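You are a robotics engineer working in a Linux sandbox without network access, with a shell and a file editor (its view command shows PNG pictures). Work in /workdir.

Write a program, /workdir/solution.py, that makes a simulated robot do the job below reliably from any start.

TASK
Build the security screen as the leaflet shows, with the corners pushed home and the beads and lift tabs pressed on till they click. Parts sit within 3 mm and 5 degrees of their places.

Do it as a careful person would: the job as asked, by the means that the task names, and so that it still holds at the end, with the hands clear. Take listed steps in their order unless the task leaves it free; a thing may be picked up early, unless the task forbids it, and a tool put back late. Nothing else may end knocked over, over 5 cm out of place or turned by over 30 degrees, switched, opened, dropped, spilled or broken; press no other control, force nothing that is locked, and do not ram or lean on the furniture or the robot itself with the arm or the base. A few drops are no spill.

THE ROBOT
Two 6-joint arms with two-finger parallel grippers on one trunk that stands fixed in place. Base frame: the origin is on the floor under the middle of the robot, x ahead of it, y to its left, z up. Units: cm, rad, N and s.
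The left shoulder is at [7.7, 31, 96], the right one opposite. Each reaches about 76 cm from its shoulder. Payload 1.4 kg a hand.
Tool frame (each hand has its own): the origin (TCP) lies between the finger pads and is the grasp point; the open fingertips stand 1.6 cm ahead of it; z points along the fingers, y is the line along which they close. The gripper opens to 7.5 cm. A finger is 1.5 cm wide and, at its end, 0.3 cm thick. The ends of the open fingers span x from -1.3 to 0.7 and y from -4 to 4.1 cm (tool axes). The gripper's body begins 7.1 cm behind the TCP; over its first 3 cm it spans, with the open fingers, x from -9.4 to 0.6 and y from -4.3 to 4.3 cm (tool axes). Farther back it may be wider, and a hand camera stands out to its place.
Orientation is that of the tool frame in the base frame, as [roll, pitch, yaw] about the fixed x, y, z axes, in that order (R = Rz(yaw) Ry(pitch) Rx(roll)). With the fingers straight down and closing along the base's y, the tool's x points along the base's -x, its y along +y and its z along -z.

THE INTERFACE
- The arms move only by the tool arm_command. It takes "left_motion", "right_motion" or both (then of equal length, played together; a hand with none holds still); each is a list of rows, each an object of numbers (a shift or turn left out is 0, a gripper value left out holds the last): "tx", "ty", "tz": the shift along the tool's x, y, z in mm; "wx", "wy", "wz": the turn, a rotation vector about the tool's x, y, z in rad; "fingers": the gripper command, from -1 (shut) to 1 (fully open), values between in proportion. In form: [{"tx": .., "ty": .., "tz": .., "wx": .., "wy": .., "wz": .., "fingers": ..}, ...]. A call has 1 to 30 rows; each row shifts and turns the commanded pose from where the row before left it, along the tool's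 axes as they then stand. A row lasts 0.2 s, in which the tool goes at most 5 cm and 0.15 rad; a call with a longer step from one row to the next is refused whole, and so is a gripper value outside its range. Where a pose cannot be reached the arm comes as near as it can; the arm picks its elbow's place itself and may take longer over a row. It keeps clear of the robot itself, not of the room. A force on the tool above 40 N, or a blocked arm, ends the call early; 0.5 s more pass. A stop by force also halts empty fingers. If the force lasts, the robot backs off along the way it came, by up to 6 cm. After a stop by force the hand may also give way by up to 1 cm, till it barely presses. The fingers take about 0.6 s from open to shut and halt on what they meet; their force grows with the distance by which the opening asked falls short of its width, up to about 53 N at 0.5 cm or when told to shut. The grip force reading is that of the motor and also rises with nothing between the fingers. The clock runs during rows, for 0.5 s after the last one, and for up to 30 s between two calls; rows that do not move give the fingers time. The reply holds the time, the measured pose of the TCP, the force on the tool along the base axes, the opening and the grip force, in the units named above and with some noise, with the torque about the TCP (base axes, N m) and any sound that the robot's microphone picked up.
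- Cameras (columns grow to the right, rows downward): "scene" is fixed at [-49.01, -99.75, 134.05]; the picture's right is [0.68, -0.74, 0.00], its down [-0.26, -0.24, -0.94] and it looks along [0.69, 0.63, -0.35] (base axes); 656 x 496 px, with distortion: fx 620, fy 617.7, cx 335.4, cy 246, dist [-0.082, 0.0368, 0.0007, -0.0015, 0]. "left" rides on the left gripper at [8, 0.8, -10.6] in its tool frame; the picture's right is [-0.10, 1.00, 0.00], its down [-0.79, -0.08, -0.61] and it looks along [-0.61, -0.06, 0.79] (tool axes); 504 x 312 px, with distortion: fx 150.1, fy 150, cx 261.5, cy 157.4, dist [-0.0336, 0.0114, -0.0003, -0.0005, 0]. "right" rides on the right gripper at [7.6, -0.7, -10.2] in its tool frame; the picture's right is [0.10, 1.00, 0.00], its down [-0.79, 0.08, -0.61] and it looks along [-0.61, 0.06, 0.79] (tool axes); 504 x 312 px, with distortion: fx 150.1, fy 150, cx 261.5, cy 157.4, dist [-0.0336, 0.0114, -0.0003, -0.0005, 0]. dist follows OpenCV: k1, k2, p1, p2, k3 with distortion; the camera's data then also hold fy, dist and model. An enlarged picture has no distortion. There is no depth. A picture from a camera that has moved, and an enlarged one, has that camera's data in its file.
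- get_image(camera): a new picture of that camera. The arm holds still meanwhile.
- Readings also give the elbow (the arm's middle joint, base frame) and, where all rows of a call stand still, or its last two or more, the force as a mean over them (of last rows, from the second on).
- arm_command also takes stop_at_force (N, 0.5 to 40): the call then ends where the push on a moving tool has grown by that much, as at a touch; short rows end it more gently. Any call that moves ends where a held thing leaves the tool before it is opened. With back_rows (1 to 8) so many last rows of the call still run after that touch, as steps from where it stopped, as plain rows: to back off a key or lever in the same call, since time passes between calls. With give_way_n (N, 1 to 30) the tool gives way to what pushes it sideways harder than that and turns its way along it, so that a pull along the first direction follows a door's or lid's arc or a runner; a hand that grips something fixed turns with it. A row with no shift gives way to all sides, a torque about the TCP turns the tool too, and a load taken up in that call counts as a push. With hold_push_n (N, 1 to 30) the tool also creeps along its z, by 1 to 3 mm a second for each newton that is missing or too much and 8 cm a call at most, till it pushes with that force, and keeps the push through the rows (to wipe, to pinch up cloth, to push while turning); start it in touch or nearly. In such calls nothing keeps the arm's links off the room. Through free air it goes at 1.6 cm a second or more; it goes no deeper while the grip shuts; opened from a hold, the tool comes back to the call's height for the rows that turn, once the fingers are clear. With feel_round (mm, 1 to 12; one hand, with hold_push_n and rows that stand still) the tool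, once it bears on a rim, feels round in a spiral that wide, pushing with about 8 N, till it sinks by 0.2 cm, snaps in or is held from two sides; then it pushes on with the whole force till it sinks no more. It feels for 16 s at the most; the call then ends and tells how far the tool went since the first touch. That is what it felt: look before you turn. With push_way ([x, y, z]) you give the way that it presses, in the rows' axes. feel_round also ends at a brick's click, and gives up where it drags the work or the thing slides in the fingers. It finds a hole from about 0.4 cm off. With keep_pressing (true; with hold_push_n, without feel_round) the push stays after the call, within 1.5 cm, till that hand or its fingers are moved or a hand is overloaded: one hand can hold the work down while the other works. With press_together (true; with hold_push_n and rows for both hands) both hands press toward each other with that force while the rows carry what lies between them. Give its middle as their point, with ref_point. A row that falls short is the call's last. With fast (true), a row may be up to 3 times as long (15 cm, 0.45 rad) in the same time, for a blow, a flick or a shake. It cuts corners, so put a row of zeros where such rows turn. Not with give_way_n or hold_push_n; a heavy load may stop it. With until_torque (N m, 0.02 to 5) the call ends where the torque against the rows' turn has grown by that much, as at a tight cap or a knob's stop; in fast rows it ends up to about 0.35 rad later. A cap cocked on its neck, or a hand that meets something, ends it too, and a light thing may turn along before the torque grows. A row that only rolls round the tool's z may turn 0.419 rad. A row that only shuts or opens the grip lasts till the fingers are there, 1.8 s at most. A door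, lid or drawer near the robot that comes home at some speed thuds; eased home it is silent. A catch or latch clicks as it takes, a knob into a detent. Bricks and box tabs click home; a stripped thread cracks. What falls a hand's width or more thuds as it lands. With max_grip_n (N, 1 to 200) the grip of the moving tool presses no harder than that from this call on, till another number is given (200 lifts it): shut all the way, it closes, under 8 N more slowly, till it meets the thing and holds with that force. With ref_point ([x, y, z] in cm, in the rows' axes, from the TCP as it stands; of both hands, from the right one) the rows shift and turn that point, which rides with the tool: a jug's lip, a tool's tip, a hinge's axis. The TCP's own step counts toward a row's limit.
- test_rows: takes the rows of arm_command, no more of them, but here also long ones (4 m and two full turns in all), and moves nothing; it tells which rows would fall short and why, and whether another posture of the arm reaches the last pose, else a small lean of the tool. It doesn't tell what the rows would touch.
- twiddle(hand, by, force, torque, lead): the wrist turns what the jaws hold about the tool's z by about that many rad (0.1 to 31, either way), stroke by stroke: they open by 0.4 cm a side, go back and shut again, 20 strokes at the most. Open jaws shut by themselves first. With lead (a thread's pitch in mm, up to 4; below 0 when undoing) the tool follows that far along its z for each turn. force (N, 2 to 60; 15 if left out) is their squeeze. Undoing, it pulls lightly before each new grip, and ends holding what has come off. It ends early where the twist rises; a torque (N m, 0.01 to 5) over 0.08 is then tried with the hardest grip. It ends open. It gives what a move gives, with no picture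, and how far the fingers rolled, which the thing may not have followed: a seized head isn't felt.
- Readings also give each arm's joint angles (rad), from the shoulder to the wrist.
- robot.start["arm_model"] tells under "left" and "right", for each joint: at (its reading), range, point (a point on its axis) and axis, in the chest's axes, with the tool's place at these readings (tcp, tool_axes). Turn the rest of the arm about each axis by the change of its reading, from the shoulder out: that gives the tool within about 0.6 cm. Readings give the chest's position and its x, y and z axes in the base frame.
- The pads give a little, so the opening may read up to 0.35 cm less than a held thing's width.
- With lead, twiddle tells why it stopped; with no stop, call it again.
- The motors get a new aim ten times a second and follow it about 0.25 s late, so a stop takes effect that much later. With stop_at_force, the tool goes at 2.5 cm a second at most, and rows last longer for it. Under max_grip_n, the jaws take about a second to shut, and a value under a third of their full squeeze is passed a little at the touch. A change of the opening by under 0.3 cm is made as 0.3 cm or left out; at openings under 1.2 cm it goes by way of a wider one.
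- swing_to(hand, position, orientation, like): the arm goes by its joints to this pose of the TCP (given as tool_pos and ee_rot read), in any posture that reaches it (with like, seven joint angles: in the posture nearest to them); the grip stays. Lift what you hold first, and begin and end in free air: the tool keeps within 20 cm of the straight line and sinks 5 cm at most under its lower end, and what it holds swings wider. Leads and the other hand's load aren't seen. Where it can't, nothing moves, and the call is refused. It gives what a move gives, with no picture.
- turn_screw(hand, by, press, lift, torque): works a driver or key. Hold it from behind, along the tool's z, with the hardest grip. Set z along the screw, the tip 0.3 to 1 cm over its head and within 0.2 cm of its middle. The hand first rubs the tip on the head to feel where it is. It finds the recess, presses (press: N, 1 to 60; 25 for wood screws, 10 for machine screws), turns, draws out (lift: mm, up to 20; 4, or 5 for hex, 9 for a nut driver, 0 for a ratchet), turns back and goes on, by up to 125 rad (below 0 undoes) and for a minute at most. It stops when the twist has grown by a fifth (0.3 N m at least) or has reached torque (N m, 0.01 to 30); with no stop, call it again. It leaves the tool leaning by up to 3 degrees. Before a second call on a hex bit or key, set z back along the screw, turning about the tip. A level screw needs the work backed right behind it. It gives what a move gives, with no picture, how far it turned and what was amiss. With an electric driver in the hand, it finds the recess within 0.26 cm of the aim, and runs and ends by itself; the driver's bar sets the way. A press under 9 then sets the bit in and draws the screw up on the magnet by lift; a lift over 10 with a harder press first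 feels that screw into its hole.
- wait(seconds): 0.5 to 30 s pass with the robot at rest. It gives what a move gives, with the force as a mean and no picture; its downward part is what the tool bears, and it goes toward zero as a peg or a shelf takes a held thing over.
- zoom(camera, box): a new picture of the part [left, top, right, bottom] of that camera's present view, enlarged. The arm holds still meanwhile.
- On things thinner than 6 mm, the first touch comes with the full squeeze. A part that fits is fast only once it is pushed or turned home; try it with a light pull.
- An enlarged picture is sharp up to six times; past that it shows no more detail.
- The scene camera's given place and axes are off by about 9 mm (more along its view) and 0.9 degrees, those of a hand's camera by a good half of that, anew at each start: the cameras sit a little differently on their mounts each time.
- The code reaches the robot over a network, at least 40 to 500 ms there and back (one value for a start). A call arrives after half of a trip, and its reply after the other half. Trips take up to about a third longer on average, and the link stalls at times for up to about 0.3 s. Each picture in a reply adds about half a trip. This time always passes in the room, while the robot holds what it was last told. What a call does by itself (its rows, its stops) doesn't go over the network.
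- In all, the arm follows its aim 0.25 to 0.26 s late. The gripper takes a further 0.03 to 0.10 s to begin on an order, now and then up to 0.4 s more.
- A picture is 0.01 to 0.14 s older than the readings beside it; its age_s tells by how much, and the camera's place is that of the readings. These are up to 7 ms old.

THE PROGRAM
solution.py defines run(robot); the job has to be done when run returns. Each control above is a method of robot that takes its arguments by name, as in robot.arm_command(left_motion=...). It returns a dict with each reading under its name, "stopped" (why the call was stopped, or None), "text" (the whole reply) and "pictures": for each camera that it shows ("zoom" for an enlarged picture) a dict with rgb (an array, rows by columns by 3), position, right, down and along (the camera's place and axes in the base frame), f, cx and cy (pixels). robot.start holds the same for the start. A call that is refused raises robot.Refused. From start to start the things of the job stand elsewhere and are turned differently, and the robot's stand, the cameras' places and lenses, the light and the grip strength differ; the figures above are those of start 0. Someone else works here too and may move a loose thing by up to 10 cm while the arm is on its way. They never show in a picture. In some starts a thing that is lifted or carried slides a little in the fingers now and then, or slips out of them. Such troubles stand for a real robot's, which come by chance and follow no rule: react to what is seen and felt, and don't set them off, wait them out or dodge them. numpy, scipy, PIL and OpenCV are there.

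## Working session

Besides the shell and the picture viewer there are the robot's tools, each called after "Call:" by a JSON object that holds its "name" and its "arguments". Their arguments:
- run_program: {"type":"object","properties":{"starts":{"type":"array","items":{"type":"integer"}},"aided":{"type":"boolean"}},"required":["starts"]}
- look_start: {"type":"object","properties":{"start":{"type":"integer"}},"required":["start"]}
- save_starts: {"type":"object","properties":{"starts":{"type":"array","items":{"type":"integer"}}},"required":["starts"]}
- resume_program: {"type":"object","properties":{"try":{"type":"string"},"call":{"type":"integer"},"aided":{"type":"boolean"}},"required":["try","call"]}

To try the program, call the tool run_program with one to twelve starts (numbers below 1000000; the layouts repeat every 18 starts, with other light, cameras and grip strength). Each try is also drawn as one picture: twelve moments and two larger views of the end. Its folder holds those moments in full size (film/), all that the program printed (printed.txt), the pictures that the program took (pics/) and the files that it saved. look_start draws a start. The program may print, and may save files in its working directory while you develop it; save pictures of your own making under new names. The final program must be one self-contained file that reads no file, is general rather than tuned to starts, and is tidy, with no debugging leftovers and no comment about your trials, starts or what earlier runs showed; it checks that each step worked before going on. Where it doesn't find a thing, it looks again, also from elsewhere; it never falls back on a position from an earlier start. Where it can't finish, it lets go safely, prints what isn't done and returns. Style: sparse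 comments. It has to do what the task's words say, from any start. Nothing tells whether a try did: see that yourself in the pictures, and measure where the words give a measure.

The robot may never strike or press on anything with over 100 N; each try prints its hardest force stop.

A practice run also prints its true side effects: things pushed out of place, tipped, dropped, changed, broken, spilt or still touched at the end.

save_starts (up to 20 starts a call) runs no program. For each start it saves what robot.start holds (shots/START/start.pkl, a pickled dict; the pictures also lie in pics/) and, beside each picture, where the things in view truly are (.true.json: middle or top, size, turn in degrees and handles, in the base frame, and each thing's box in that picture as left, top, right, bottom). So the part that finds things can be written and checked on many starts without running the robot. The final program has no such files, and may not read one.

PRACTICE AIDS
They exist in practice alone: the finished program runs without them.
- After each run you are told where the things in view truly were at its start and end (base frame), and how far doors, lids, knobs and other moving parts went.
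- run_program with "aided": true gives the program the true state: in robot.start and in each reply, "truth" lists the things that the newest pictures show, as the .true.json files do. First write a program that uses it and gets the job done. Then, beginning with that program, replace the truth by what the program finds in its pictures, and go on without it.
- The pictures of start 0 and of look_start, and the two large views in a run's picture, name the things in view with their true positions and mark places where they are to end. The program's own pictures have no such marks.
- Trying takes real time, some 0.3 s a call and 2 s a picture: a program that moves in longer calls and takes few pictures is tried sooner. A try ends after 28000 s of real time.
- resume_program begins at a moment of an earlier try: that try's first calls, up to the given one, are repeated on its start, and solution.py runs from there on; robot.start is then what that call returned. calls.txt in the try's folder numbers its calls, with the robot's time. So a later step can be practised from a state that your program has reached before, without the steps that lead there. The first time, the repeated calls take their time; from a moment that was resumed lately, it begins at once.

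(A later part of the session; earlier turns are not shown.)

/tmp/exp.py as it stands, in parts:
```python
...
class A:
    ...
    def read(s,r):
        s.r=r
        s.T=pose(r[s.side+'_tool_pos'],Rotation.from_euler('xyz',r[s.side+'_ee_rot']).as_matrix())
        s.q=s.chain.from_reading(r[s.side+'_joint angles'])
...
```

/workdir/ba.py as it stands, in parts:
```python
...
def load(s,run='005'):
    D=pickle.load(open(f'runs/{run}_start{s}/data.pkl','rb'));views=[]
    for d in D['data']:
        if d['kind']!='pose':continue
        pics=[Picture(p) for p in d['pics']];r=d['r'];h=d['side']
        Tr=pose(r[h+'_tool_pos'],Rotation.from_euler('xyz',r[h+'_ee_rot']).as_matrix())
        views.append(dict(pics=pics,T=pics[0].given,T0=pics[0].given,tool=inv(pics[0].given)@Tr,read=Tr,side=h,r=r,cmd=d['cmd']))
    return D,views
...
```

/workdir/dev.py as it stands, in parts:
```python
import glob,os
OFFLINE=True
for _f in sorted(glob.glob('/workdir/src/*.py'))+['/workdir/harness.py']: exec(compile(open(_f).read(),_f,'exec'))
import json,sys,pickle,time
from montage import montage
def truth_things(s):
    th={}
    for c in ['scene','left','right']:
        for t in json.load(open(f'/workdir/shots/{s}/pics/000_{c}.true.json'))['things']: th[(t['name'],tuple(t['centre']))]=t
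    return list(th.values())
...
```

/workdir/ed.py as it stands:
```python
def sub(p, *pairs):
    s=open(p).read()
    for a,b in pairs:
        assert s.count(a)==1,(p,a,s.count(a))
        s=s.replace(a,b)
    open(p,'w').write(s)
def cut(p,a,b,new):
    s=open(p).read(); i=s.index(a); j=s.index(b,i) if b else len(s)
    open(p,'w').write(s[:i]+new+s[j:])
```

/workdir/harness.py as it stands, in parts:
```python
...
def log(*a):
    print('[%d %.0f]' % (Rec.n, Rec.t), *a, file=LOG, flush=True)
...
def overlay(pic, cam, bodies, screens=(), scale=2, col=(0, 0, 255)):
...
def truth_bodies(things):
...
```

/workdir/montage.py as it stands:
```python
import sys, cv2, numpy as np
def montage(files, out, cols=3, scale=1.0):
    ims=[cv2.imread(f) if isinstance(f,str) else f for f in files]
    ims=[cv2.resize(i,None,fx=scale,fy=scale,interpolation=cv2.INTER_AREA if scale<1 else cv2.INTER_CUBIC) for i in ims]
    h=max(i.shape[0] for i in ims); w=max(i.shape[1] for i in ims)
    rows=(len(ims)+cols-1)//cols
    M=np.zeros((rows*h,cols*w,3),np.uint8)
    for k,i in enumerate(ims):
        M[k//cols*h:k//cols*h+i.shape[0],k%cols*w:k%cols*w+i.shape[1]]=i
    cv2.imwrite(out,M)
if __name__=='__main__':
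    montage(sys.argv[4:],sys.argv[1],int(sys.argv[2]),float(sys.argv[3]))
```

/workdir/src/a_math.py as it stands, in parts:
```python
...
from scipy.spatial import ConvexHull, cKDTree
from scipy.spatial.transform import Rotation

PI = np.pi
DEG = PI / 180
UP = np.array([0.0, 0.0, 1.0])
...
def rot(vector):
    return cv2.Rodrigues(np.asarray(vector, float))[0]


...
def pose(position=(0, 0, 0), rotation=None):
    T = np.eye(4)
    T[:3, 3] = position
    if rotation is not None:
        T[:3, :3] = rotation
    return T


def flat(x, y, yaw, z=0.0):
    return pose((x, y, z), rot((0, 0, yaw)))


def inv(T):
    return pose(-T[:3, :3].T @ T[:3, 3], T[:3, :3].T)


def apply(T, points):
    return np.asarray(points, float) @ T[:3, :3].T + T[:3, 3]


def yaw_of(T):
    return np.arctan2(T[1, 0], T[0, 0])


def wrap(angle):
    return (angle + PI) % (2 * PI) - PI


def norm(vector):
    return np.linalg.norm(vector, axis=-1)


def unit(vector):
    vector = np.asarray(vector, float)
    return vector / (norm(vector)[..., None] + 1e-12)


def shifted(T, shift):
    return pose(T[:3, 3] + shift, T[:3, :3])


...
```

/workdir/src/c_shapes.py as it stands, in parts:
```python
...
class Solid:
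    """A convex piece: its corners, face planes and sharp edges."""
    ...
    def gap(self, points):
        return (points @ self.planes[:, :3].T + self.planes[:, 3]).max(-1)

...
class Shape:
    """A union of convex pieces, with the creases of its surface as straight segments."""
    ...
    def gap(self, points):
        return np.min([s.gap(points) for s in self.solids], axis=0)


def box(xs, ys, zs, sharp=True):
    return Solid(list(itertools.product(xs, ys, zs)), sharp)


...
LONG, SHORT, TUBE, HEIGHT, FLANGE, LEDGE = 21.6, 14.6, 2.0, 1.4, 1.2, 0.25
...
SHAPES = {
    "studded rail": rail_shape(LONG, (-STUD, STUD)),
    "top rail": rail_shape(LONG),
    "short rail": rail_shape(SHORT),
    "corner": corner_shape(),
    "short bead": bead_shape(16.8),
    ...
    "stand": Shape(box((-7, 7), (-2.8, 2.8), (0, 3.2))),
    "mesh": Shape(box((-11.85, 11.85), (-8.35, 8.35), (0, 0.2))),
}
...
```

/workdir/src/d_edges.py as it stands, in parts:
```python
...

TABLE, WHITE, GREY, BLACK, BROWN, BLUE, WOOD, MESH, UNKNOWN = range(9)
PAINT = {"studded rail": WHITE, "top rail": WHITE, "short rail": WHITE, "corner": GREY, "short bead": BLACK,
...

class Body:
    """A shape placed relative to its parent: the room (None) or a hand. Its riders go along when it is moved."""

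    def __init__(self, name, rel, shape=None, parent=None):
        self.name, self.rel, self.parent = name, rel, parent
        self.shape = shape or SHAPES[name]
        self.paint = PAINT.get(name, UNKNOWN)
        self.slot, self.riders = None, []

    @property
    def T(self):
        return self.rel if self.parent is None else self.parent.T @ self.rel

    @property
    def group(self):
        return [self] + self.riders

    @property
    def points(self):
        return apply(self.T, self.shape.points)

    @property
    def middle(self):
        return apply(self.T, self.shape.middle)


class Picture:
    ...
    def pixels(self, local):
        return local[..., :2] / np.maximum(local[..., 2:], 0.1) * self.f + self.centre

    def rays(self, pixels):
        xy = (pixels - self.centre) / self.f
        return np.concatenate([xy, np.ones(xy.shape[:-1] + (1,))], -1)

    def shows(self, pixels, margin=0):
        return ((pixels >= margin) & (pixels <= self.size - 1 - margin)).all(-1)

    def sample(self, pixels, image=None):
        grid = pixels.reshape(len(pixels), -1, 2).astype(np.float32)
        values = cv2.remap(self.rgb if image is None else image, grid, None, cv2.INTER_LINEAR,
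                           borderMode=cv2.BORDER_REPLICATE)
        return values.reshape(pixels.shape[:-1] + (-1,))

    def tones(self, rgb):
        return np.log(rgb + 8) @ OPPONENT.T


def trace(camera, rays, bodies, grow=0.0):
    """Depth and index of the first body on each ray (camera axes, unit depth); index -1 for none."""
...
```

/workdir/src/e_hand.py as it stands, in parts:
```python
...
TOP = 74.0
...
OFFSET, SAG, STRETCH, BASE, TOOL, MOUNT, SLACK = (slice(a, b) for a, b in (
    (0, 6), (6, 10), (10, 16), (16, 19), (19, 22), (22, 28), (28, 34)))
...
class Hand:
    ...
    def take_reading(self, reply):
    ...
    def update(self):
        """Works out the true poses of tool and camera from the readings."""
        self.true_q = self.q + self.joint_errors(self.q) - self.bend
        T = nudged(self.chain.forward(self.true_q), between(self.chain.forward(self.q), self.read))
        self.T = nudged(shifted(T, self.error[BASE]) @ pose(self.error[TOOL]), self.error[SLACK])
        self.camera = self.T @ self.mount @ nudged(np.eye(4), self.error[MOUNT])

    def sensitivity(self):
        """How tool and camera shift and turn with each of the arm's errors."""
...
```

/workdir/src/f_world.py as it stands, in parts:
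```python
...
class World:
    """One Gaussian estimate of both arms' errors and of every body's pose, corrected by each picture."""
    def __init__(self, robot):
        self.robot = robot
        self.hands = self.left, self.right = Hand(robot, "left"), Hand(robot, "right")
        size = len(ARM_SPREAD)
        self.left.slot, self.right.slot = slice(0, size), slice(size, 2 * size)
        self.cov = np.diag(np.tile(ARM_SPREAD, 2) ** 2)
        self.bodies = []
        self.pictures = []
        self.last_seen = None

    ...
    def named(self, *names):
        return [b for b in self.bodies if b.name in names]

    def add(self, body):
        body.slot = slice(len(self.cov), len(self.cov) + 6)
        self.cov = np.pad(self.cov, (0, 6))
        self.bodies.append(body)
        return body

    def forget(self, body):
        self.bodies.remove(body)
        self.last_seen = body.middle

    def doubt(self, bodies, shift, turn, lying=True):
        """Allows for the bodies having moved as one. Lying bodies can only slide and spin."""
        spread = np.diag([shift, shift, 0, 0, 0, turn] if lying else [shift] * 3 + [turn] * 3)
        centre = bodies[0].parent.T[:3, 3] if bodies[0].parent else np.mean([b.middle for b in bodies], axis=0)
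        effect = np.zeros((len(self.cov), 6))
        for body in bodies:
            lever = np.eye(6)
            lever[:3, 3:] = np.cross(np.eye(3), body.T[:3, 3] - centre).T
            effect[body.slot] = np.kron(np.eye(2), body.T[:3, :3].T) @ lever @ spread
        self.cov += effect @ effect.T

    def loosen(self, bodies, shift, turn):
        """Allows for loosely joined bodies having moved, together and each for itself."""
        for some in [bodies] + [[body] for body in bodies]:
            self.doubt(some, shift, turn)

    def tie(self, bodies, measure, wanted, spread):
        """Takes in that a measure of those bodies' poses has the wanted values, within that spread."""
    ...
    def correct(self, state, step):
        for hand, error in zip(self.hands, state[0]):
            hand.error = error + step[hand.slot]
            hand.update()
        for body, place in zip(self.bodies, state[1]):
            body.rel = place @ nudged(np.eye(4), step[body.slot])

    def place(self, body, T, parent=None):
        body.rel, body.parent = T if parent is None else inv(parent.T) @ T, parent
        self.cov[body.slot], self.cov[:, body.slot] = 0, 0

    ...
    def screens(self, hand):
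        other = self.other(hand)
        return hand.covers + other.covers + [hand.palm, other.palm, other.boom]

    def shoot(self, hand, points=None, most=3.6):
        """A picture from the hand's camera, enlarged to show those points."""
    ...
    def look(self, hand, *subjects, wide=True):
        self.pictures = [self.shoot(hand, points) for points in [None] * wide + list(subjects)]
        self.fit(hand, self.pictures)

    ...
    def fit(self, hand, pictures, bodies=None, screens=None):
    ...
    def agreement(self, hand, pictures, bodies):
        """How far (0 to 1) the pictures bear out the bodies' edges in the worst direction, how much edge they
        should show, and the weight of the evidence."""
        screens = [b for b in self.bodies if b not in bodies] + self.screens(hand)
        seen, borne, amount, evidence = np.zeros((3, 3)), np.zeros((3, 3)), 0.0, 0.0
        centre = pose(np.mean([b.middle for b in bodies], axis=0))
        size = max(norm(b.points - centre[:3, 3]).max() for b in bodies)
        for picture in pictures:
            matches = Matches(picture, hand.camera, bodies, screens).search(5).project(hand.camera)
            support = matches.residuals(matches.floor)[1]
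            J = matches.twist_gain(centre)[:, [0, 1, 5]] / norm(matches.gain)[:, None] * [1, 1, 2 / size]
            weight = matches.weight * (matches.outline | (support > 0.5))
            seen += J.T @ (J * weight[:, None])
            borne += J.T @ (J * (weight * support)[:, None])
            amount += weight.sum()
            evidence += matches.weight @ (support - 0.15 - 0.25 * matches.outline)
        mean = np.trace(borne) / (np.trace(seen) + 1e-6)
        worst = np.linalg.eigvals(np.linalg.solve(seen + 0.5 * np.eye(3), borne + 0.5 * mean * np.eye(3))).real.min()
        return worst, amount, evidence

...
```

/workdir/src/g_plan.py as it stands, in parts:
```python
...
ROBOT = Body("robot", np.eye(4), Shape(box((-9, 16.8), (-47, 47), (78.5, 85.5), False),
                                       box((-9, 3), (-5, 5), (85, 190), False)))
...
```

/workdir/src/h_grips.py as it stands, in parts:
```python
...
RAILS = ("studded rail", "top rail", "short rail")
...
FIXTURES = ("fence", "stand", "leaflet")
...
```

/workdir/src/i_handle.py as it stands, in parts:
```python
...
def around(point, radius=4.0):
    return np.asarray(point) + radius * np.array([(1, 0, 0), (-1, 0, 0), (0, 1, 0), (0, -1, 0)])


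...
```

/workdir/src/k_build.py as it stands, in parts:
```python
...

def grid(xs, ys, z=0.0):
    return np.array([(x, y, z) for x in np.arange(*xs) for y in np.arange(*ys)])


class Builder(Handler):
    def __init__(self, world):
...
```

```bash
cd /workdir && cat > sv.py <<'E'
"""Offline stand-in for the survey: serves zooms from recorded mosaics."""
exec(open('/workdir/dev.py').read())
class Recorded:
    Refused=RuntimeError
    def __init__(s,n):
        s.d=pickle.load(open(glob.glob(f'/workdir/runs/*_start{n}/survey.pkl')[0],'rb')); s.start=s.d['start']; s.count=0
    def world(s):
        w=World(s); w.cov=s.d['cov'].copy()
        for h,e in zip(w.hands,s.d['error']): h.error=e.copy(); h.update()
        return w
    def goto(s,w,i):
        v=s.v=s.d['views'][i]
        for h in w.hands: h.take_reading(v['reading'])
        s.wide=dict(v['wide'],rgb=cv2.imdecode(v['wide']['rgb'],1)); s.mosaic=None
        return getattr(w,v['side'])
    def zoom(s,camera,box):
        s.count+=1; W=s.wide
        if box[2]-box[0]>500: return dict(pictures=dict(zoom=W))
        def warp(p,f,cx,cy,size,dst=None):
            k=f/p['f']; M=np.array([[k,0,cx-k*p['cx']],[0,k,cy-k*p['cy']]])
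            src=p['rgb'] if k>0.8 else cv2.GaussianBlur(p['rgb'],(0,0),0.5/k)
            return cv2.warpAffine(src,M,size,dst,cv2.INTER_CUBIC,cv2.BORDER_REPLICATE if dst is None else cv2.BORDER_TRANSPARENT)
        if s.mosaic is None:
            t=s.v['tiles'][0]; m=dict(t); m['rgb']=warp(W,t['f'],t['cx'],t['cy'],(2016,1248))
            for t in s.v['tiles']:
                im=cv2.imdecode(t['rgb'],1); x,y=int(round(m['cx']-t['cx'])),int(round(m['cy']-t['cy'])); d=m['rgb'][y:y+im.shape[0],x:x+im.shape[1]]; d[:]=im[:d.shape[0],:d.shape[1]]
            s.mosaic=m
        k=504/(box[2]-box[0]); p=dict(W,f=W['f']*k,cx=(W['cx']+0.5-box[0])*k-0.5,cy=(W['cy']+0.5-box[1])*k-0.5)
        p['rgb']=warp(s.mosaic,p['f'],p['cx'],p['cy'],(504,312))
        return dict(pictures=dict(zoom=p))
E
python3 - <<'E'
exec(open('/workdir/sv.py').read())
ims=[]
for n in range(18,30):
    r=Recorded(n); w=r.world()
    if n==18: print([(t['f'],t['cx'],t['cy']) for t in r.d['views'][0]['tiles']], [(t['f'],t['cx'],t['cy']) for t in [r.d['views'][0]['wide']]])
    print(n,len(r.d['views']),len(r.d['things']),[t for t in r.d['things'] if not any(k in t['name'] for k in ('rail','corner','bead','tab','mesh'))])
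    r.goto(w,[7,15,5,8][n%4]); ims.append(r.wide['rgb'][:312,:,::-1])
cv2.imwrite('v/a.png',np.vstack([np.hstack(ims[i:i+3]) for i in range(0,12,3)]))
E
stat -c '%w %y' runs/024_start18 runs/024_start29 runs/024_start29/survey.pkl
```

```text
[(570.3, 987.7, 610.1), (578.3, 537.4, 621.0), (577.8, 40.3, 620.6), (573.7, -440.8, 616.3), (586.7, 1016.2, 317.3), (586.4, 540.9, 317.5), (587.8, 37.3, 317.8), (586.1, -458.2, 317.6), (587.3, 1017.2, 5.4), (586.0, 540.8, 5.7), (587.5, 37.2, 5.5), (585.5, -457.4, 5.3)] [(146.8, 254.1, 157.5)]
18 16 16 []
19 16 16 []
20 16 17 [{'name': 'leaflet', 'centre': [75.2, -4.1, 87.3], 'size': [42.0, 19.3, 26.5], 'yaw': -89.0, 'tilt': 0, 'foot_top_z': [74.0, 100.5]}]
21 16 16 []
22 16 16 []
23 16 16 []
24 16 17 [{'name': 'leaflet', 'centre': [81.0, -13.3, 87.3], 'size': [42.0, 19.3, 26.5], 'yaw': -96.0, 'tilt': 0, 'foot_top_z': [74.0, 100.5]}]
25 16 16 []
26 16 16 []
27 16 17 [{'name': 'leaflet', 'centre': [80.8, 7.8, 87.3], 'size': [42.0, 19.3, 26.5], 'yaw': -90.0, 'tilt': 0, 'foot_top_z': [74.0, 100.5]}]
28 16 17 [{'name': 'leaflet', 'centre': [84.3, -0.6, 87.3], 'size': [42.0, 19.3, 26.5], 'yaw': -85.0, 'tilt': 0, 'foot_top_z': [74.0, 100.5]}]
29 16 16 []
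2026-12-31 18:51:09.237910956 +0000 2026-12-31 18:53:54.761917938 +0000
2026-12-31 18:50:48.381910077 +0000 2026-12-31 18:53:39.325917287 +0000
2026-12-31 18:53:32.253916988 +0000 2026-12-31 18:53:32.297916990 +0000
```

View /workdir/v/a.png

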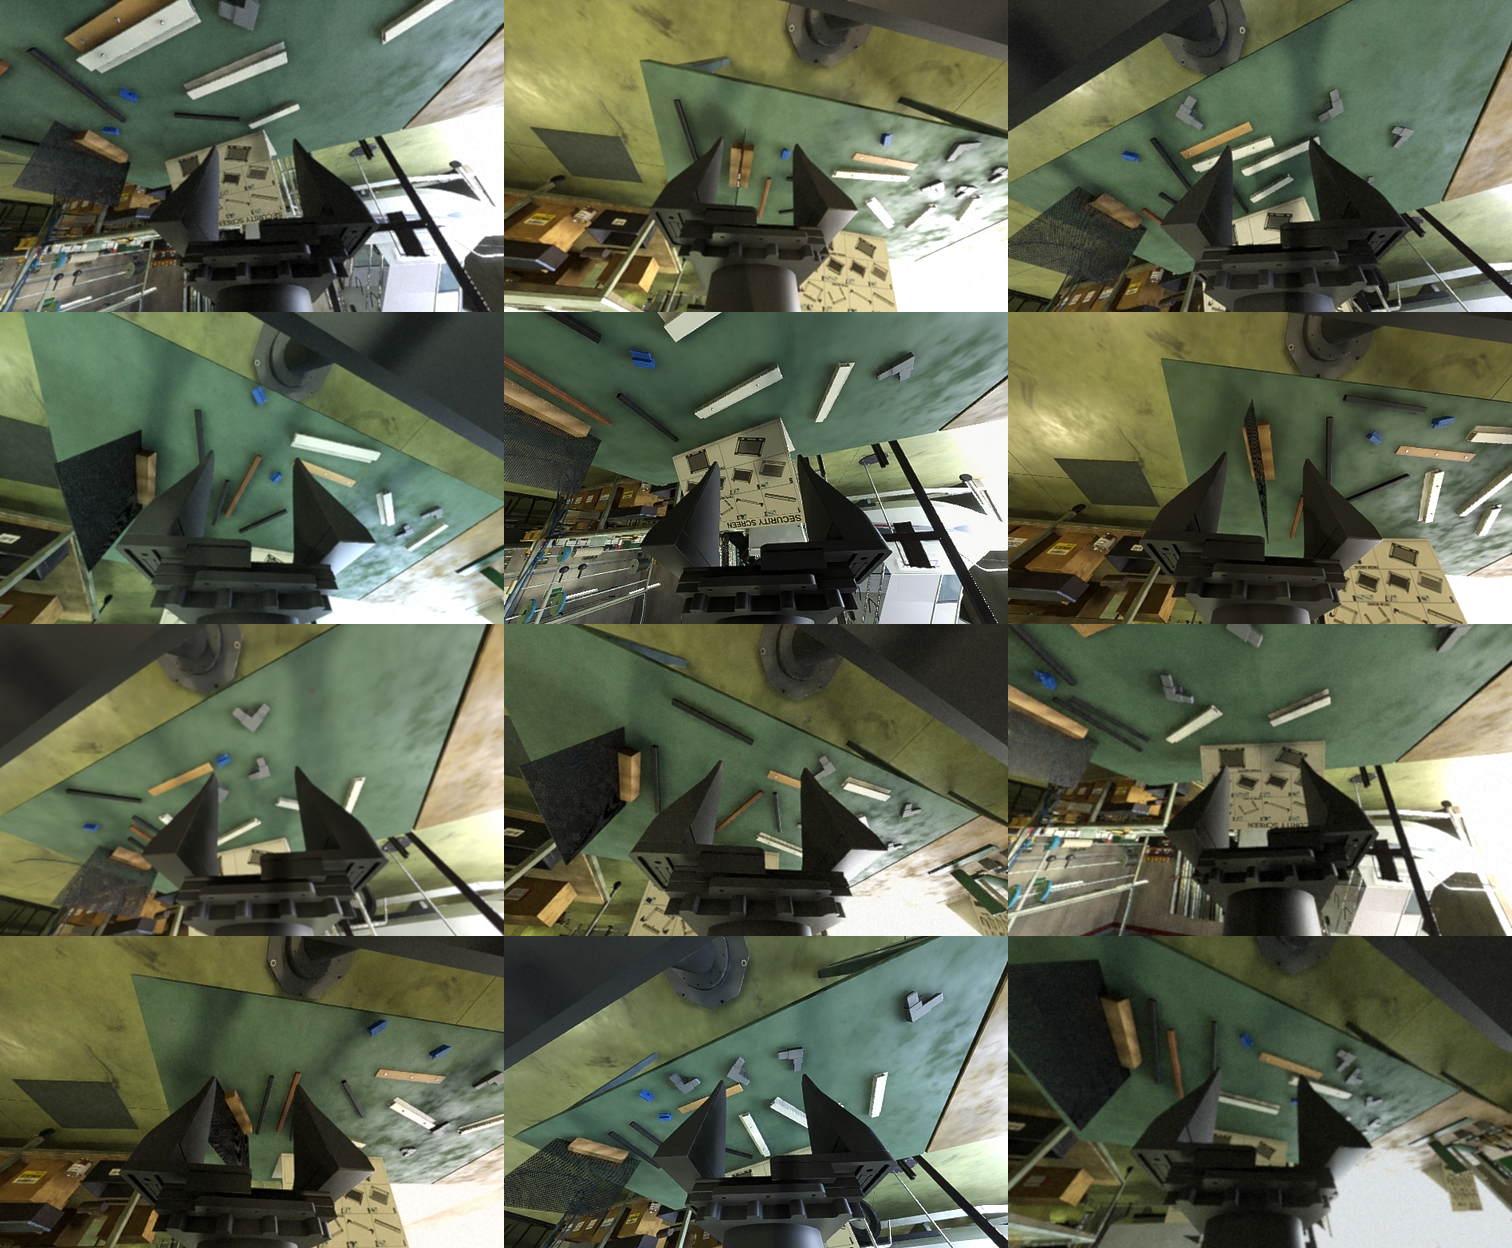

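```bash
cd /workdir && python3 - <<'E'
exec(open('ed.py').read())
cut('sv.py',"            t=s.v['tiles'][0]","            s.mosaic=m","""            m=dict(f=4*W['f'],cx=4*W['cx']+1.5,cy=4*W['cy']+1.5); m['rgb']=warp(W,m['f'],m['cx'],m['cy'],(2016,1248))
            for t in s.v['tiles']: warp(dict(t,rgb=cv2.imdecode(t['rgb'],1)),m['f'],m['cx'],m['cy'],(2016,1248),m['rgb'])
""")
E
cat > /tmp/c1.py <<'E'
exec(open('/workdir/sv.py').read())
out={}; stats={}; crops=[]
for n in range(18,30):
    r=Recorded(n); w=r.world()
    for b in truth_bodies(truth_things(n-18) if len(truth_things(n-18))>=16 else r.d['things']): w.doubt([w.add(b)],0.1,0.01)
    for rep in range(2):
      for i in range(16):
        h=r.goto(w,i); w.look(h)
        if rep:
            p=w.pictures[0]; px=np.stack(np.meshgrid(np.arange(504),np.arange(312)),-1)[::1,::1].reshape(-1,2).astype(float)
            B=w.bodies+w.screens(h); d,f=trace(h.camera,p.rays(px),B); f=f.reshape(312,504); t=p.tones(p.rgb)[:312]
            for k,b in enumerate(w.bodies):
                m=(f==k); e=ndimage.binary_erosion(m); ring=ndimage.binary_dilation(m,iterations=9)&~ndimage.binary_dilation(f>=0,iterations=3) if e.sum()>15 else None
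                if e.sum()>15 and ring.sum()>30 and unit(h.camera[:3,3]-b.middle)[2]>0.62:
                    stats.setdefault(b.name,[]).append(np.r_[np.median(t[e],0)-np.median(t[ring],0),np.median(t[ring],0)])
                    if b.name in ('studded rail','tab') and n%3==0 and i in (3,6,11,14) and p.shows(p.pixels(apply(inv(h.camera),b.points))).all(): crops.append(w.shoot(h,b.points,4).rgb[...,::-1].astype(np.uint8))
    out[n]=[h.error for h in w.hands]; print(n,w.left.error[OFFSET]/DEG,w.right.error[OFFSET]/DEG)
pickle.dump(out,open('sv_err.pkl','wb'))
for k,v in stats.items(): print(k,len(v),*np.percentile(v,[3,50,97],axis=0))
cv2.imwrite('v/a.png',np.vstack([np.hstack(crops[i:i+3]) for i in range(0,12,3)]))
E
time python3 /tmp/c1.py
```

```text
18 [-0.23 -0.3  -0.07  1.56 -0.73  1.85] [-0.51 -1.04 -0.22 -0.13 -0.89  1.65]
19 [ 0.11 -1.76  0.08 -1.5   0.6   1.28] [-0.14  0.24 -1.11  1.96  0.3  -3.78]
20 [-0.64 -0.64 -0.03  2.09 -2.15 -1.08] [-0.22 -0.86  1.32 -3.28 -1.47  1.58]
21 [ 0.08 -1.03 -0.6  -0.54  0.3   1.63] [-0.2   0.9  -1.06  6.22 -1.57  1.02]
22 [ 0.3  -1.05 -0.34 -0.08  0.8   1.11] [ 0.23 -0.99  0.25  1.51  1.17 -3.61]
23 [ 0.17 -1.01  0.53  2.42  0.59  1.28] [ 0.49  1.51 -1.7   5.95  1.65 -1.14]
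24 [-0.56 -1.72  0.28 -2.49 -2.54  1.34] [ 0.23 -1.98  0.02  0.49  0.62 -3.69]
25 [ 0.06 -1.2  -0.26  0.6   0.45 -0.34] [-0.58 -0.99 -0.44  0.8  -1.48  0.11]
26 [ 0.02 -1.02  0.11  0.17  0.15 -4.33] [ 1.23  0.15 -1.42  3.33  4.15 -0.53]
27 [-0.23 -0.67 -0.24  3.86 -0.67 -1.86] [-0.3   0.22 -0.62  2.32 -1.32 -2.51]
28 [-0.22 -1.22 -1.26  0.25 -0.91  0.62] [ 0.28 -0.34  0.53  3.32  0.65  2.34]
29 [ 0.32 -0.32 -0.09  1.26  0.6   0.25] [ 0.43 -0.43  0.23  5.07  1.85 -1.79]
studded rail 99 [ 0.41  0.11  0.01  4.11 -0.32 -0.32] [ 0.82  0.21  0.13  4.42 -0.21 -0.26] [ 1.04  0.24  0.17  4.79 -0.13 -0.12]
top rail 94 [-0.11 -0.03 -0.03  4.05 -0.3  -0.34] [ 0.82  0.22  0.13  4.44 -0.22 -0.24] [ 1.05  0.24  0.17  4.77 -0.16 -0.13]
short rail 135 [ 0.44  0.17  0.04  4.14 -0.3  -0.29] [ 0.81  0.21  0.12  4.51 -0.21 -0.24] [ 0.98  0.24  0.18  4.82 -0.14 -0.09]
corner 268 [ 0.04  0.12  0.1   4.16 -0.31 -0.31] [ 0.28  0.17  0.19  4.51 -0.21 -0.23] [ 0.44  0.19  0.23  4.82 -0.14 -0.09]
short bead 175 [-0.87  0.02  0.02  3.85 -0.3  -0.33] [-0.47  0.16  0.16  4.28 -0.22 -0.26] [-0.04  0.21  0.22  4.64 -0.15 -0.16]
tab 153 [-0.39 -0.34  0.01  3.96 -0.31 -0.34] [-0.03 -0.23  0.68  4.46 -0.23 -0.25] [ 0.19 -0.    0.82  4.82 -0.15 -0.13]
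brown bead 86 [-0.21 -0.   -0.2   3.82 -0.31 -0.36] [ 0.05  0.53 -0.13  4.24 -0.21 -0.29] [ 0.25  0.57  0.    4.58 -0.16 -0.2 ]
black bead 83 [-0.65  0.   -0.01  3.72 -0.31 -0.36] [-0.41  0.17  0.17  4.14 -0.2  -0.29] [ 0.11  0.21  0.23  4.59 -0.16 -0.18]
stand 74 [-0.12  0.32 -0.26  3.55 -0.31 -0.37] [ 0.38  0.4  -0.2   4.02 -0.19 -0.29] [ 0.72  0.44 -0.09  4.52 -0.15 -0.17]
mesh 70 [-1.29  0.01 -0.09  3.8  -0.3  -0.36] [-0.86  0.14  0.13  4.37 -0.2  -0.29] [-0.16  0.36  0.25  4.84 -0.08 -0.2 ]
real	0m53.959s
user	1m43.687s
sys	0m1.766s
```

View /workdir/v/a.png

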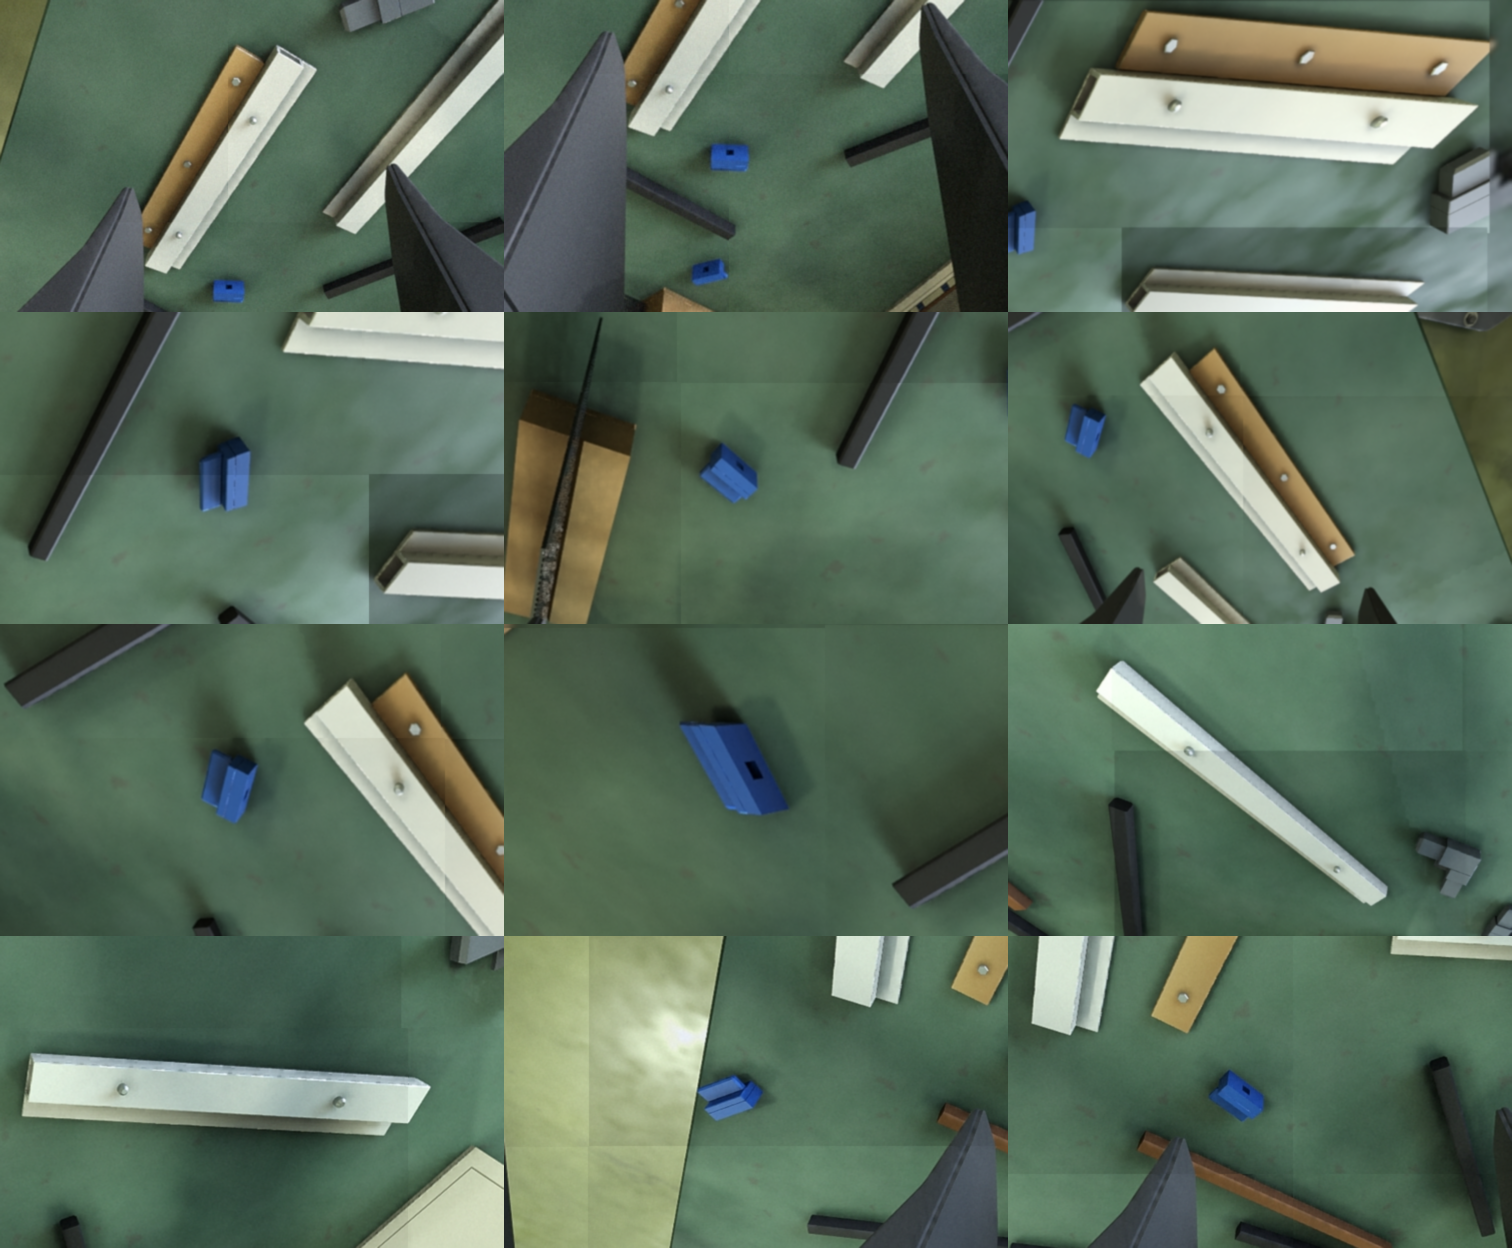

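```bash
cd /workdir && python3 - <<'E'
exec(open('ed.py').read())
cut('sv.py',"            for t in s.v['tiles']: warp","            s.mosaic=m","""            for t in s.v['tiles']:
                t=dict(t,rgb=cv2.imdecode(t['rgb'],1)); ref=warp(W,t['f'],t['cx'],t['cy'],t['rgb'].shape[1::-1]); soft=cv2.GaussianBlur(t['rgb'],(0,0),3)
                qs=[1,10,30,50,70,90,99]; t['rgb']=np.dstack([np.interp(np.arange(256),np.r_[0,np.percentile(soft[::4,::4,c],qs)+np.arange(7)*1e-3,256],np.r_[0,np.percentile(ref[::4,::4,c],qs),255])[t['rgb'][...,c]] for c in range(3)]).astype(np.uint8)
                warp(t,m['f'],m['cx'],m['cy'],(2016,1248),m['rgb'])
""")
sub('dev.py',("import glob,os\n","import glob,os\nos.environ['OPENBLAS_NUM_THREADS']='1'\nimport cv2; cv2.setNumThreads(1)\n"))
cut('src/f_world.py','    def add(self, body):','    def doubt','''    def add(self, body):
        taken = {b.slot.start for b in self.bodies}
        start = next(index for index in itertools.count(self.right.slot.stop, 6) if index not in taken)
        body.slot = slice(start, start + 6)
        self.cov = np.pad(self.cov, (0, max(0, start + 6 - len(self.cov))))
        self.place(body, body.T)
        self.bodies.append(body)
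        return body

    def spot(self, hand, bodies, shift, turn):
        """Adds bodies that were placed by way of that hand's camera, and so share its errors."""
        for body in bodies:
            self.add(body)
        ray = bodies[0].T[:3, 3] - hand.camera[:3, 3]
        twist, link = np.diag([0, 0, 0, 0, 0, 1.0]), np.eye(len(self.cov))
        twist[:3] = (np.eye(3) - np.outer(ray, UP) / ray[2]) @ np.c_[np.eye(3), np.cross(np.eye(3), ray).T]
        twist = twist @ hand.sensitivity()[1]
        for body in bodies:
            link[body.slot, hand.slot] = np.kron(np.eye(2), body.T[:3, :3].T) @ twist
        self.cov = link @ self.cov @ link.T
        self.doubt(bodies, shift, turn)

    def forget(self, body):
        self.bodies.remove(body)
        self.leads.append(body.middle)

''')
sub('src/f_world.py',("self.last_seen = None","self.leads = []"))
sub('src/c_shapes.py',("""    "mesh": Shape(""","""    "leaflet": Shape(Solid([(x, y, z) for y in (-21, 21) for x, z in ((0, 0), (9.65, 26.5), (19.3, 0))])),
    "mesh": Shape("""))
cut('src/d_edges.py','TABLE, WHITE','class Body','''TABLE, WHITE, GREY, BLACK, BROWN, BLUE, WOOD, MESH, PAPER, UNKNOWN = range(10)
PAINT = {"studded rail": WHITE, "top rail": WHITE, "short rail": WHITE, "corner": GREY, "short bead": BLACK,
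         "black bead": BLACK, "brown bead": BROWN, "tab": BLUE, "fence": WOOD, "stand": WOOD, "mesh": MESH,
         "leaflet": PAPER, "finger": BLACK}
OPPONENT = np.array([[1 / 3, 1 / 3, 1 / 3], [1, -1, 0], [0, -1, 1]], np.float32)
NOMINAL = np.log(np.array([(70, 100, 75), (190, 190, 170), (85, 88, 85), (28, 28, 28), (110, 60, 30), (30, 65, 130),
                           (170, 125, 60), (58, 63, 62), (150, 140, 105), (70, 100, 75)]) + 8.0) @ OPPONENT.T


''')
sub('src/k_build.py',('''def grid(xs, ys, z=0.0):
    return np.array([(x, y, z) for x in np.arange(*xs) for y in np.arange(*ys)])


class Builder(Handler):''','class Builder(Finder):'))
sub('src/a_math.py',('def shifted(T','''def grid(xs, ys, z=0.0):
    return np.stack(np.meshgrid(np.arange(*xs), np.arange(*ys), z, indexing="ij"), -1).reshape(-1, 3)


def shifted(T'''))
E
cat > src/j_find.py <<'E'


# ---------------------------------------------------------------- finding things

KIT = {"studded rail": 1, "top rail": 1, "short rail": 2, "corner": 4, "short bead": 2, "black bead": 1,
       "brown bead": 1, "tab": 2, "fence": 1, "stand": 1, "mesh": 1, "leaflet": 1}
CELL, PLAN = 0.25, (272, 576)
CELLS = grid((16, 84, CELL), (-72, 72, CELL), TOP + 1).reshape(*PLAN, 3)
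# Each paint's tone against the table's, how thin a patch of it may be (cells), and what it may be part of.
PATCHES = [((0, 0, 0), 0, ()),
           ((0.82, 0.21, 0.13), 4, ("top rail", "short rail")),
           ((0.25, 0.17, 0.19), 4, ("corner",)),
           ((0.3, 0.46, -0.16), 3, ("fence", "stand", "brown bead")),
           ((-0.48, 0.16, 0.16), 3, ("short bead", "black bead")),
           ((-0.03, -0.2, 0.6), 3, ("tab",))]
TAB_LIES = [np.eye(4), pose((0, 1, 0.8), rot((PI / 2, 0, 0)))]
# From where the left hand looks the table over: position, heading, tilt. The right hand mirrors them.
LOOKOUTS = [((30, 30, 96), 0, 0), ((38, 45, 96), 0.9, 0.1), ((52, 40, 99), 0.5, 0.55), ((47, 30, 96.5), 0, 0.25),
            ((45, 32, 96), -1.5, 0.1), ((48, 12, 99), -0.2, 0.5), ((38, 8, 96), -0.9, 0.1), ((30, 15, 96), -0.3, -0.05)]


def at_level(eye, points, level):
    """Where the lines of sight through those points cross that level."""
    return eye + (points - eye) * ((level - eye[2]) / (points[..., 2:] - eye[2]))


class Chart:
    """A picture redrawn as a plan of the table, with each cell's tone against that of the table round it."""

    def __init__(self, picture, camera, screens):
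        self.local = apply(inv(camera), CELLS)
        pixels = picture.pixels(self.local)
        seen = (self.local[..., 2] > 3) & picture.shows(pixels, 1) & (unit(camera[:3, 3] - CELLS)[..., 2] > 0.55)
        seen[seen] = trace(camera, picture.rays(pixels[seen]), screens)[0] > self.local[seen, 2]
        tones = picture.tones(picture.sample(pixels))
        green = seen & (tones[..., 1] < -0.1) & (tones[..., 2] > -0.45)
        table = np.median(tones[green], axis=0) if green.any() else NOMINAL[TABLE]
        for lightness in (0, 3, 3):
            weight = (seen * np.exp(-norm((tones - table) * [lightness, 12, 10]) ** 2) + 1e-6)[::4, ::4, None]
            means = cv2.GaussianBlur(np.dstack([tones[::4, ::4] * weight, weight]), (0, 0), 3)
            table = cv2.resize(means[..., :3] / means[..., 3:], PLAN[::-1])
        self.seen, self.tones = seen, tones - table

    def patches(self):
        """Each patch of one paint: what it may be, its cells in camera axes, and whether all of it is in view."""
        kinds = np.argmin([norm((self.tones - tone) * [0.35, 1, 1]) for tone, _, _ in PATCHES], axis=0) * self.seen
        rim = ndimage.binary_dilation(~self.seen)
        for kind, (_, thin, names) in enumerate(PATCHES[1:], 1):
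            labels = ndimage.label(ndimage.binary_opening(kinds == kind, np.ones((thin, thin))))[0]
            for label, part in enumerate(ndimage.find_objects(labels), 1):
                cells = labels[part] == label
                if 2.5 < cells.sum() * CELL ** 2 < 150:
                    yield names, self.local[part][cells], not rim[part][cells].any()

    def leaflet(self):
        """The pose that best puts paper inside the leaflet's lower edge and corners, and table outside them."""
        paper = np.where(self.seen, np.clip((self.tones[..., 1] - 0.13) * 15, -1, 1), 0)
        inner = np.vstack([grid((1, 2), (-20, 21, 2)), grid((0.5, 3, 0.25), (-20, 21, 40))])
        outer = np.vstack([grid((-2, -1), (-20, 21, 2)), grid((0, 2.5, 0.25), (-23.5, 24, 47))])
        places, best = grid((55, 80), (-30, 31), TOP), (0.5, None)
        for yaw in np.arange(-0.3, 0.31, 0.04):
            dots = places[:, None] + np.vstack([inner, outer]) @ rot(yaw * UP).T
            index = ((dots - CELLS[0, 0])[..., :2] / CELL).astype(int).clip(0, np.array(PLAN) - 1)
            scores = (paper[index[..., 0], index[..., 1]] * np.repeat([1, -1], len(inner))).mean(1)
            if scores.max() > best[0]:
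                best = scores.max(), pose(places[scores.argmax()], rot(yaw * UP))
        return best[1]


def guesses(names, patch, eye):
    """The ways in which the named things could lie so as to be seen as that patch."""
    found = []
    for name in names:
        for lie in TAB_LIES if name == "tab" else [np.eye(4)]:
            dots = apply(lie, SHAPES[name].dots)
            height = min(dots[:, 2].max(), HEIGHT + 2 * (name == "stand")) - 0.2
            cells = at_level(eye, patch[::3], TOP + height)[:, :2]
            centre = cells.mean(0)
            yaw = np.arctan2(*np.linalg.svd(cells - centre, full_matrices=False)[2][0, ::-1])
            face = grid((-11, 11.1, 0.4), (-2.8, 4.5, 0.4), 0.7 if name != "fence" else 0.2)
            face = face[SHAPES[name].gap(apply(inv(lie), face)) < 0]
            for side in (-1, 0, 1) if name == "stand" else (0,):
                shown = face[face[:, 1] * side >= 0]
                poses = [flat(*centre, yaw + turn, TOP) @ pose(-shown.mean(0) * [1, 1, 0]) for turn in np.arange(24) * PI / 12]
                gaps = [cdist(apply(T, shown)[:, :2], cells) for T in poses]
                misses = np.array([np.sqrt(np.mean(gap.min(0) ** 2) + np.mean(gap.min(1) ** 2)) for gap in gaps])
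                best = (misses <= np.roll(misses, 1)) & (misses <= np.roll(misses, -1)) | (name == "tab")
                step, end = (3, 24) if name == "tab" else (1, 24 if name in RAILS + ("corner",) else 12)
                found += [(misses[i], name, poses[i] @ lie) for i in range(0, end, step) if best[i]]
    least = min(miss for miss, _, _ in found)
    return [(name, T) for miss, name, T in found if miss < min(least + 0.2, 0.75)]


class Finder(Handler):
    def missing(self):
        return [name for name, count in KIT.items() if len(self.world.named(name)) < count]

    def scan(self, hand):
        """Looks for things that are not known yet."""
        world = self.world
        world.look(hand)
        wide = world.pictures[0]
        chart = Chart(wide, hand.camera, world.screens(hand) + [ROBOT] + world.named("mesh", "leaflet"))
        if "leaflet" in self.missing() and (T := chart.leaflet()) is not None:
            self.identify(hand, wide, [("leaflet", T)])
        for names, local, whole in chart.patches():
            patch, eye = apply(hand.camera, local), hand.camera[:3, 3]
            owners = trace(hand.camera, local[::5] / local[::5, 2:], world.bodies, 0.5)[1]
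            wanted = {name.replace("studded", "top") for name in self.missing()} & set(names)
            if wanted and whole and (owners < 0).mean() > 0.6 and (options := guesses(names, patch, eye)):
                self.identify(hand, world.shoot(hand, np.vstack([patch, around(patch.mean(0), 6)]), 4), options)

    def identify(self, hand, picture, options):
        """Fits each option to the picture, and takes the best in if the picture leaves no doubt about it."""
        world, results = self.world, []
        known, state, cov = world.bodies[:], world.state(), world.cov.copy()
        for name, T in options:
            bodies = [Body(name, T)] + [Body("mesh", T @ IN_STAND)] * (name == "stand")
            world.spot(hand, bodies, 0.3 + 0.6 * (name in FIXTURES), 0.2 if name in ("corner", "tab") else 0.02)
            world.fit(hand, [picture], bodies, known + world.screens(hand))
            results.append((world.agreement(hand, [picture], bodies), bodies, world.state(), world.cov))
            world.bodies, world.cov = known[:], cov.copy()
            world.correct(state, np.zeros(len(cov)))
        (score, amount, evidence), bodies, state, cov = max(results, key=lambda result: result[0][2])
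        body = bodies[0]
        rival = max([r[0][2] for r in results if cdist(r[1][0].points, body.points).min(1).max() > 0.6], default=0)
        if body.name == "top rail":
            studs = self.studs(hand, picture, body)
            body.name = "studded rail" if studs > 0.12 else "top rail" if studs < 0.05 else None
        if score > 0.55 and evidence > 1.2 * rival and body.name in self.missing():
            world.bodies, world.cov = known + bodies, cov
            world.correct(state, np.zeros(len(cov)))
            if bodies[1:]:
                world.doubt(bodies[1:], 0.15, 0.015, lying=False)

    def studs(self, hand, picture, rail):
        """How much more the top of a long rail is spotted where the studs would be than elsewhere."""
        spots = grid((-9, 10, 3), (0, 1), HEIGHT + 0.1)[:, None] + grid((-0.6, 0.61, 0.1), (-0.4, 0.41, 0.1))
        light = picture.tones(picture.sample(picture.pixels(apply(inv(hand.camera) @ rail.T, spots))))[..., 0]
        spotted = np.ptp(light.reshape(7, 13, 9), axis=1).max(1)
        return spotted[[1, 5]].mean() - np.median(spotted)
E
python3 - <<'E'
exec(open('/workdir/ed.py').read())
sub('/workdir/src/a_math.py',("from scipy.spatial.transform","from scipy.spatial.distance import cdist\nfrom scipy.spatial.transform"))
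sub('/workdir/src/j_find.py',("# From where the left","IN_STAND = pose((0, 0.1, 8.95), rot((PI / 2, 0, 0)))\n# From where the left"))
E
cat > /tmp/c2.py <<'E'
exec(open('/workdir/sv.py').read())
src=open('/workdir/src/j_find.py').read()
exec(src.replace("        if score > 0.55 and","        hook(locals())\n        if score > 0.55 and"))
V='-v' in sys.argv
def err(b,truth):
    c=[(cdist(t.points,b.points).min(1).max(),t) for t in truth if t.name==b.name]
    return min(c,key=lambda c:c[0])[0] if c else -1
def right(b):
    c=[t for t in truth if t.name.replace('studded','top')==(b.name or 'top rail').replace('studded','top')]
    if not c: return '?'
    t=min(c,key=lambda t:norm(t.middle-b.middle)); sh=b.shape.points
    if norm(t.middle-b.middle)>5: return 'FALSE'
    A,B=apply(t.T,sh),apply(b.T,sh); a=wrap(2*(yaw_of(t.T)-yaw_of(b.T)))/2
    if abs(a)<0.2: B=B@rot(a*UP).T
    return ('ok' if b.name in (t.name,None) else 'NAME') if cdist(A-A.mean(0),B-B.mean(0)).min(1).max()<0.4 else 'WRONG'
def hook(L):
    b=L['body']; ok=right(b)
    if V or ok not in ('ok','?'): print('   view',i,b.name,b.middle[:2],ok,'n',len(L['results']),'score %.2f amt %.0f ev %.1f rival %.1f'%(L['score'],L['amount'],L['evidence'],L['rival']),'studs %.2f'%L['studs'] if 'studs' in L else '')
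    cv2.imwrite('/tmp/id/%d_%d_%s_%s.jpg'%(n,i,b.name,ok),overlay(L['picture'],L['hand'].camera,L['bodies'],scale=1))
os.makedirs('/tmp/id',exist_ok=True)
for n in [int(a) for a in sys.argv[1:] if a[0]!='-']:
    r=Recorded(n); w=r.world(); f=Finder(w); truth=truth_bodies(truth_things(n%18)); t0=time.time(); done=None
    for i in range(16):
        h=r.goto(w,i); f.scan(h)
        if not f.missing() and done is None: done=i
    print(n,'missing',f.missing(),'done',done,'pics',r.count,'t %.0f'%(time.time()-t0),'err',np.array([err(b,truth) for b in w.bodies]).round(1),[(b.name,b.middle[:2].round(1),round(yaw_of(b.T)/DEG)) for b in w.named('fence','leaflet')])
E
python3 /tmp/c2.py -v 18 20
```

```text
Traceback (most recent call last):
  File "/tmp/c2.py", line 24, in <module>
    h=r.goto(w,i); f.scan(h)
                   ~~~~~~^^^
  File "<string>", line 102, in scan
  File "/workdir/src/f_world.py", line 141, in look
    self.fit(hand, self.pictures)
    ~~~~~~~~^^^^^^^^^^^^^^^^^^^^^
  File "/workdir/src/f_world.py", line 176, in fit
    matches = Matches(picture, hand.camera, bodies, screens).project(hand.camera)
              ~~~~~~~^^^^^^^^^^^^^^^^^^^^^^^^^^^^^^^^^^^^^^^
  File "/workdir/src/d_edges.py", line 116, in __init__
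    own, local, owner, edge = segments(picture, camera, bodies)
                              ~~~~~~~~^^^^^^^^^^^^^^^^^^^^^^^^^
  File "/workdir/src/d_edges.py", line 108, in segments
    return [np.concatenate(column) for column in (own, local, owner, edge)]
            ~~~~~~~~~~~~~~^^^^^^^^
ValueError: need at least one array to concatenate
```

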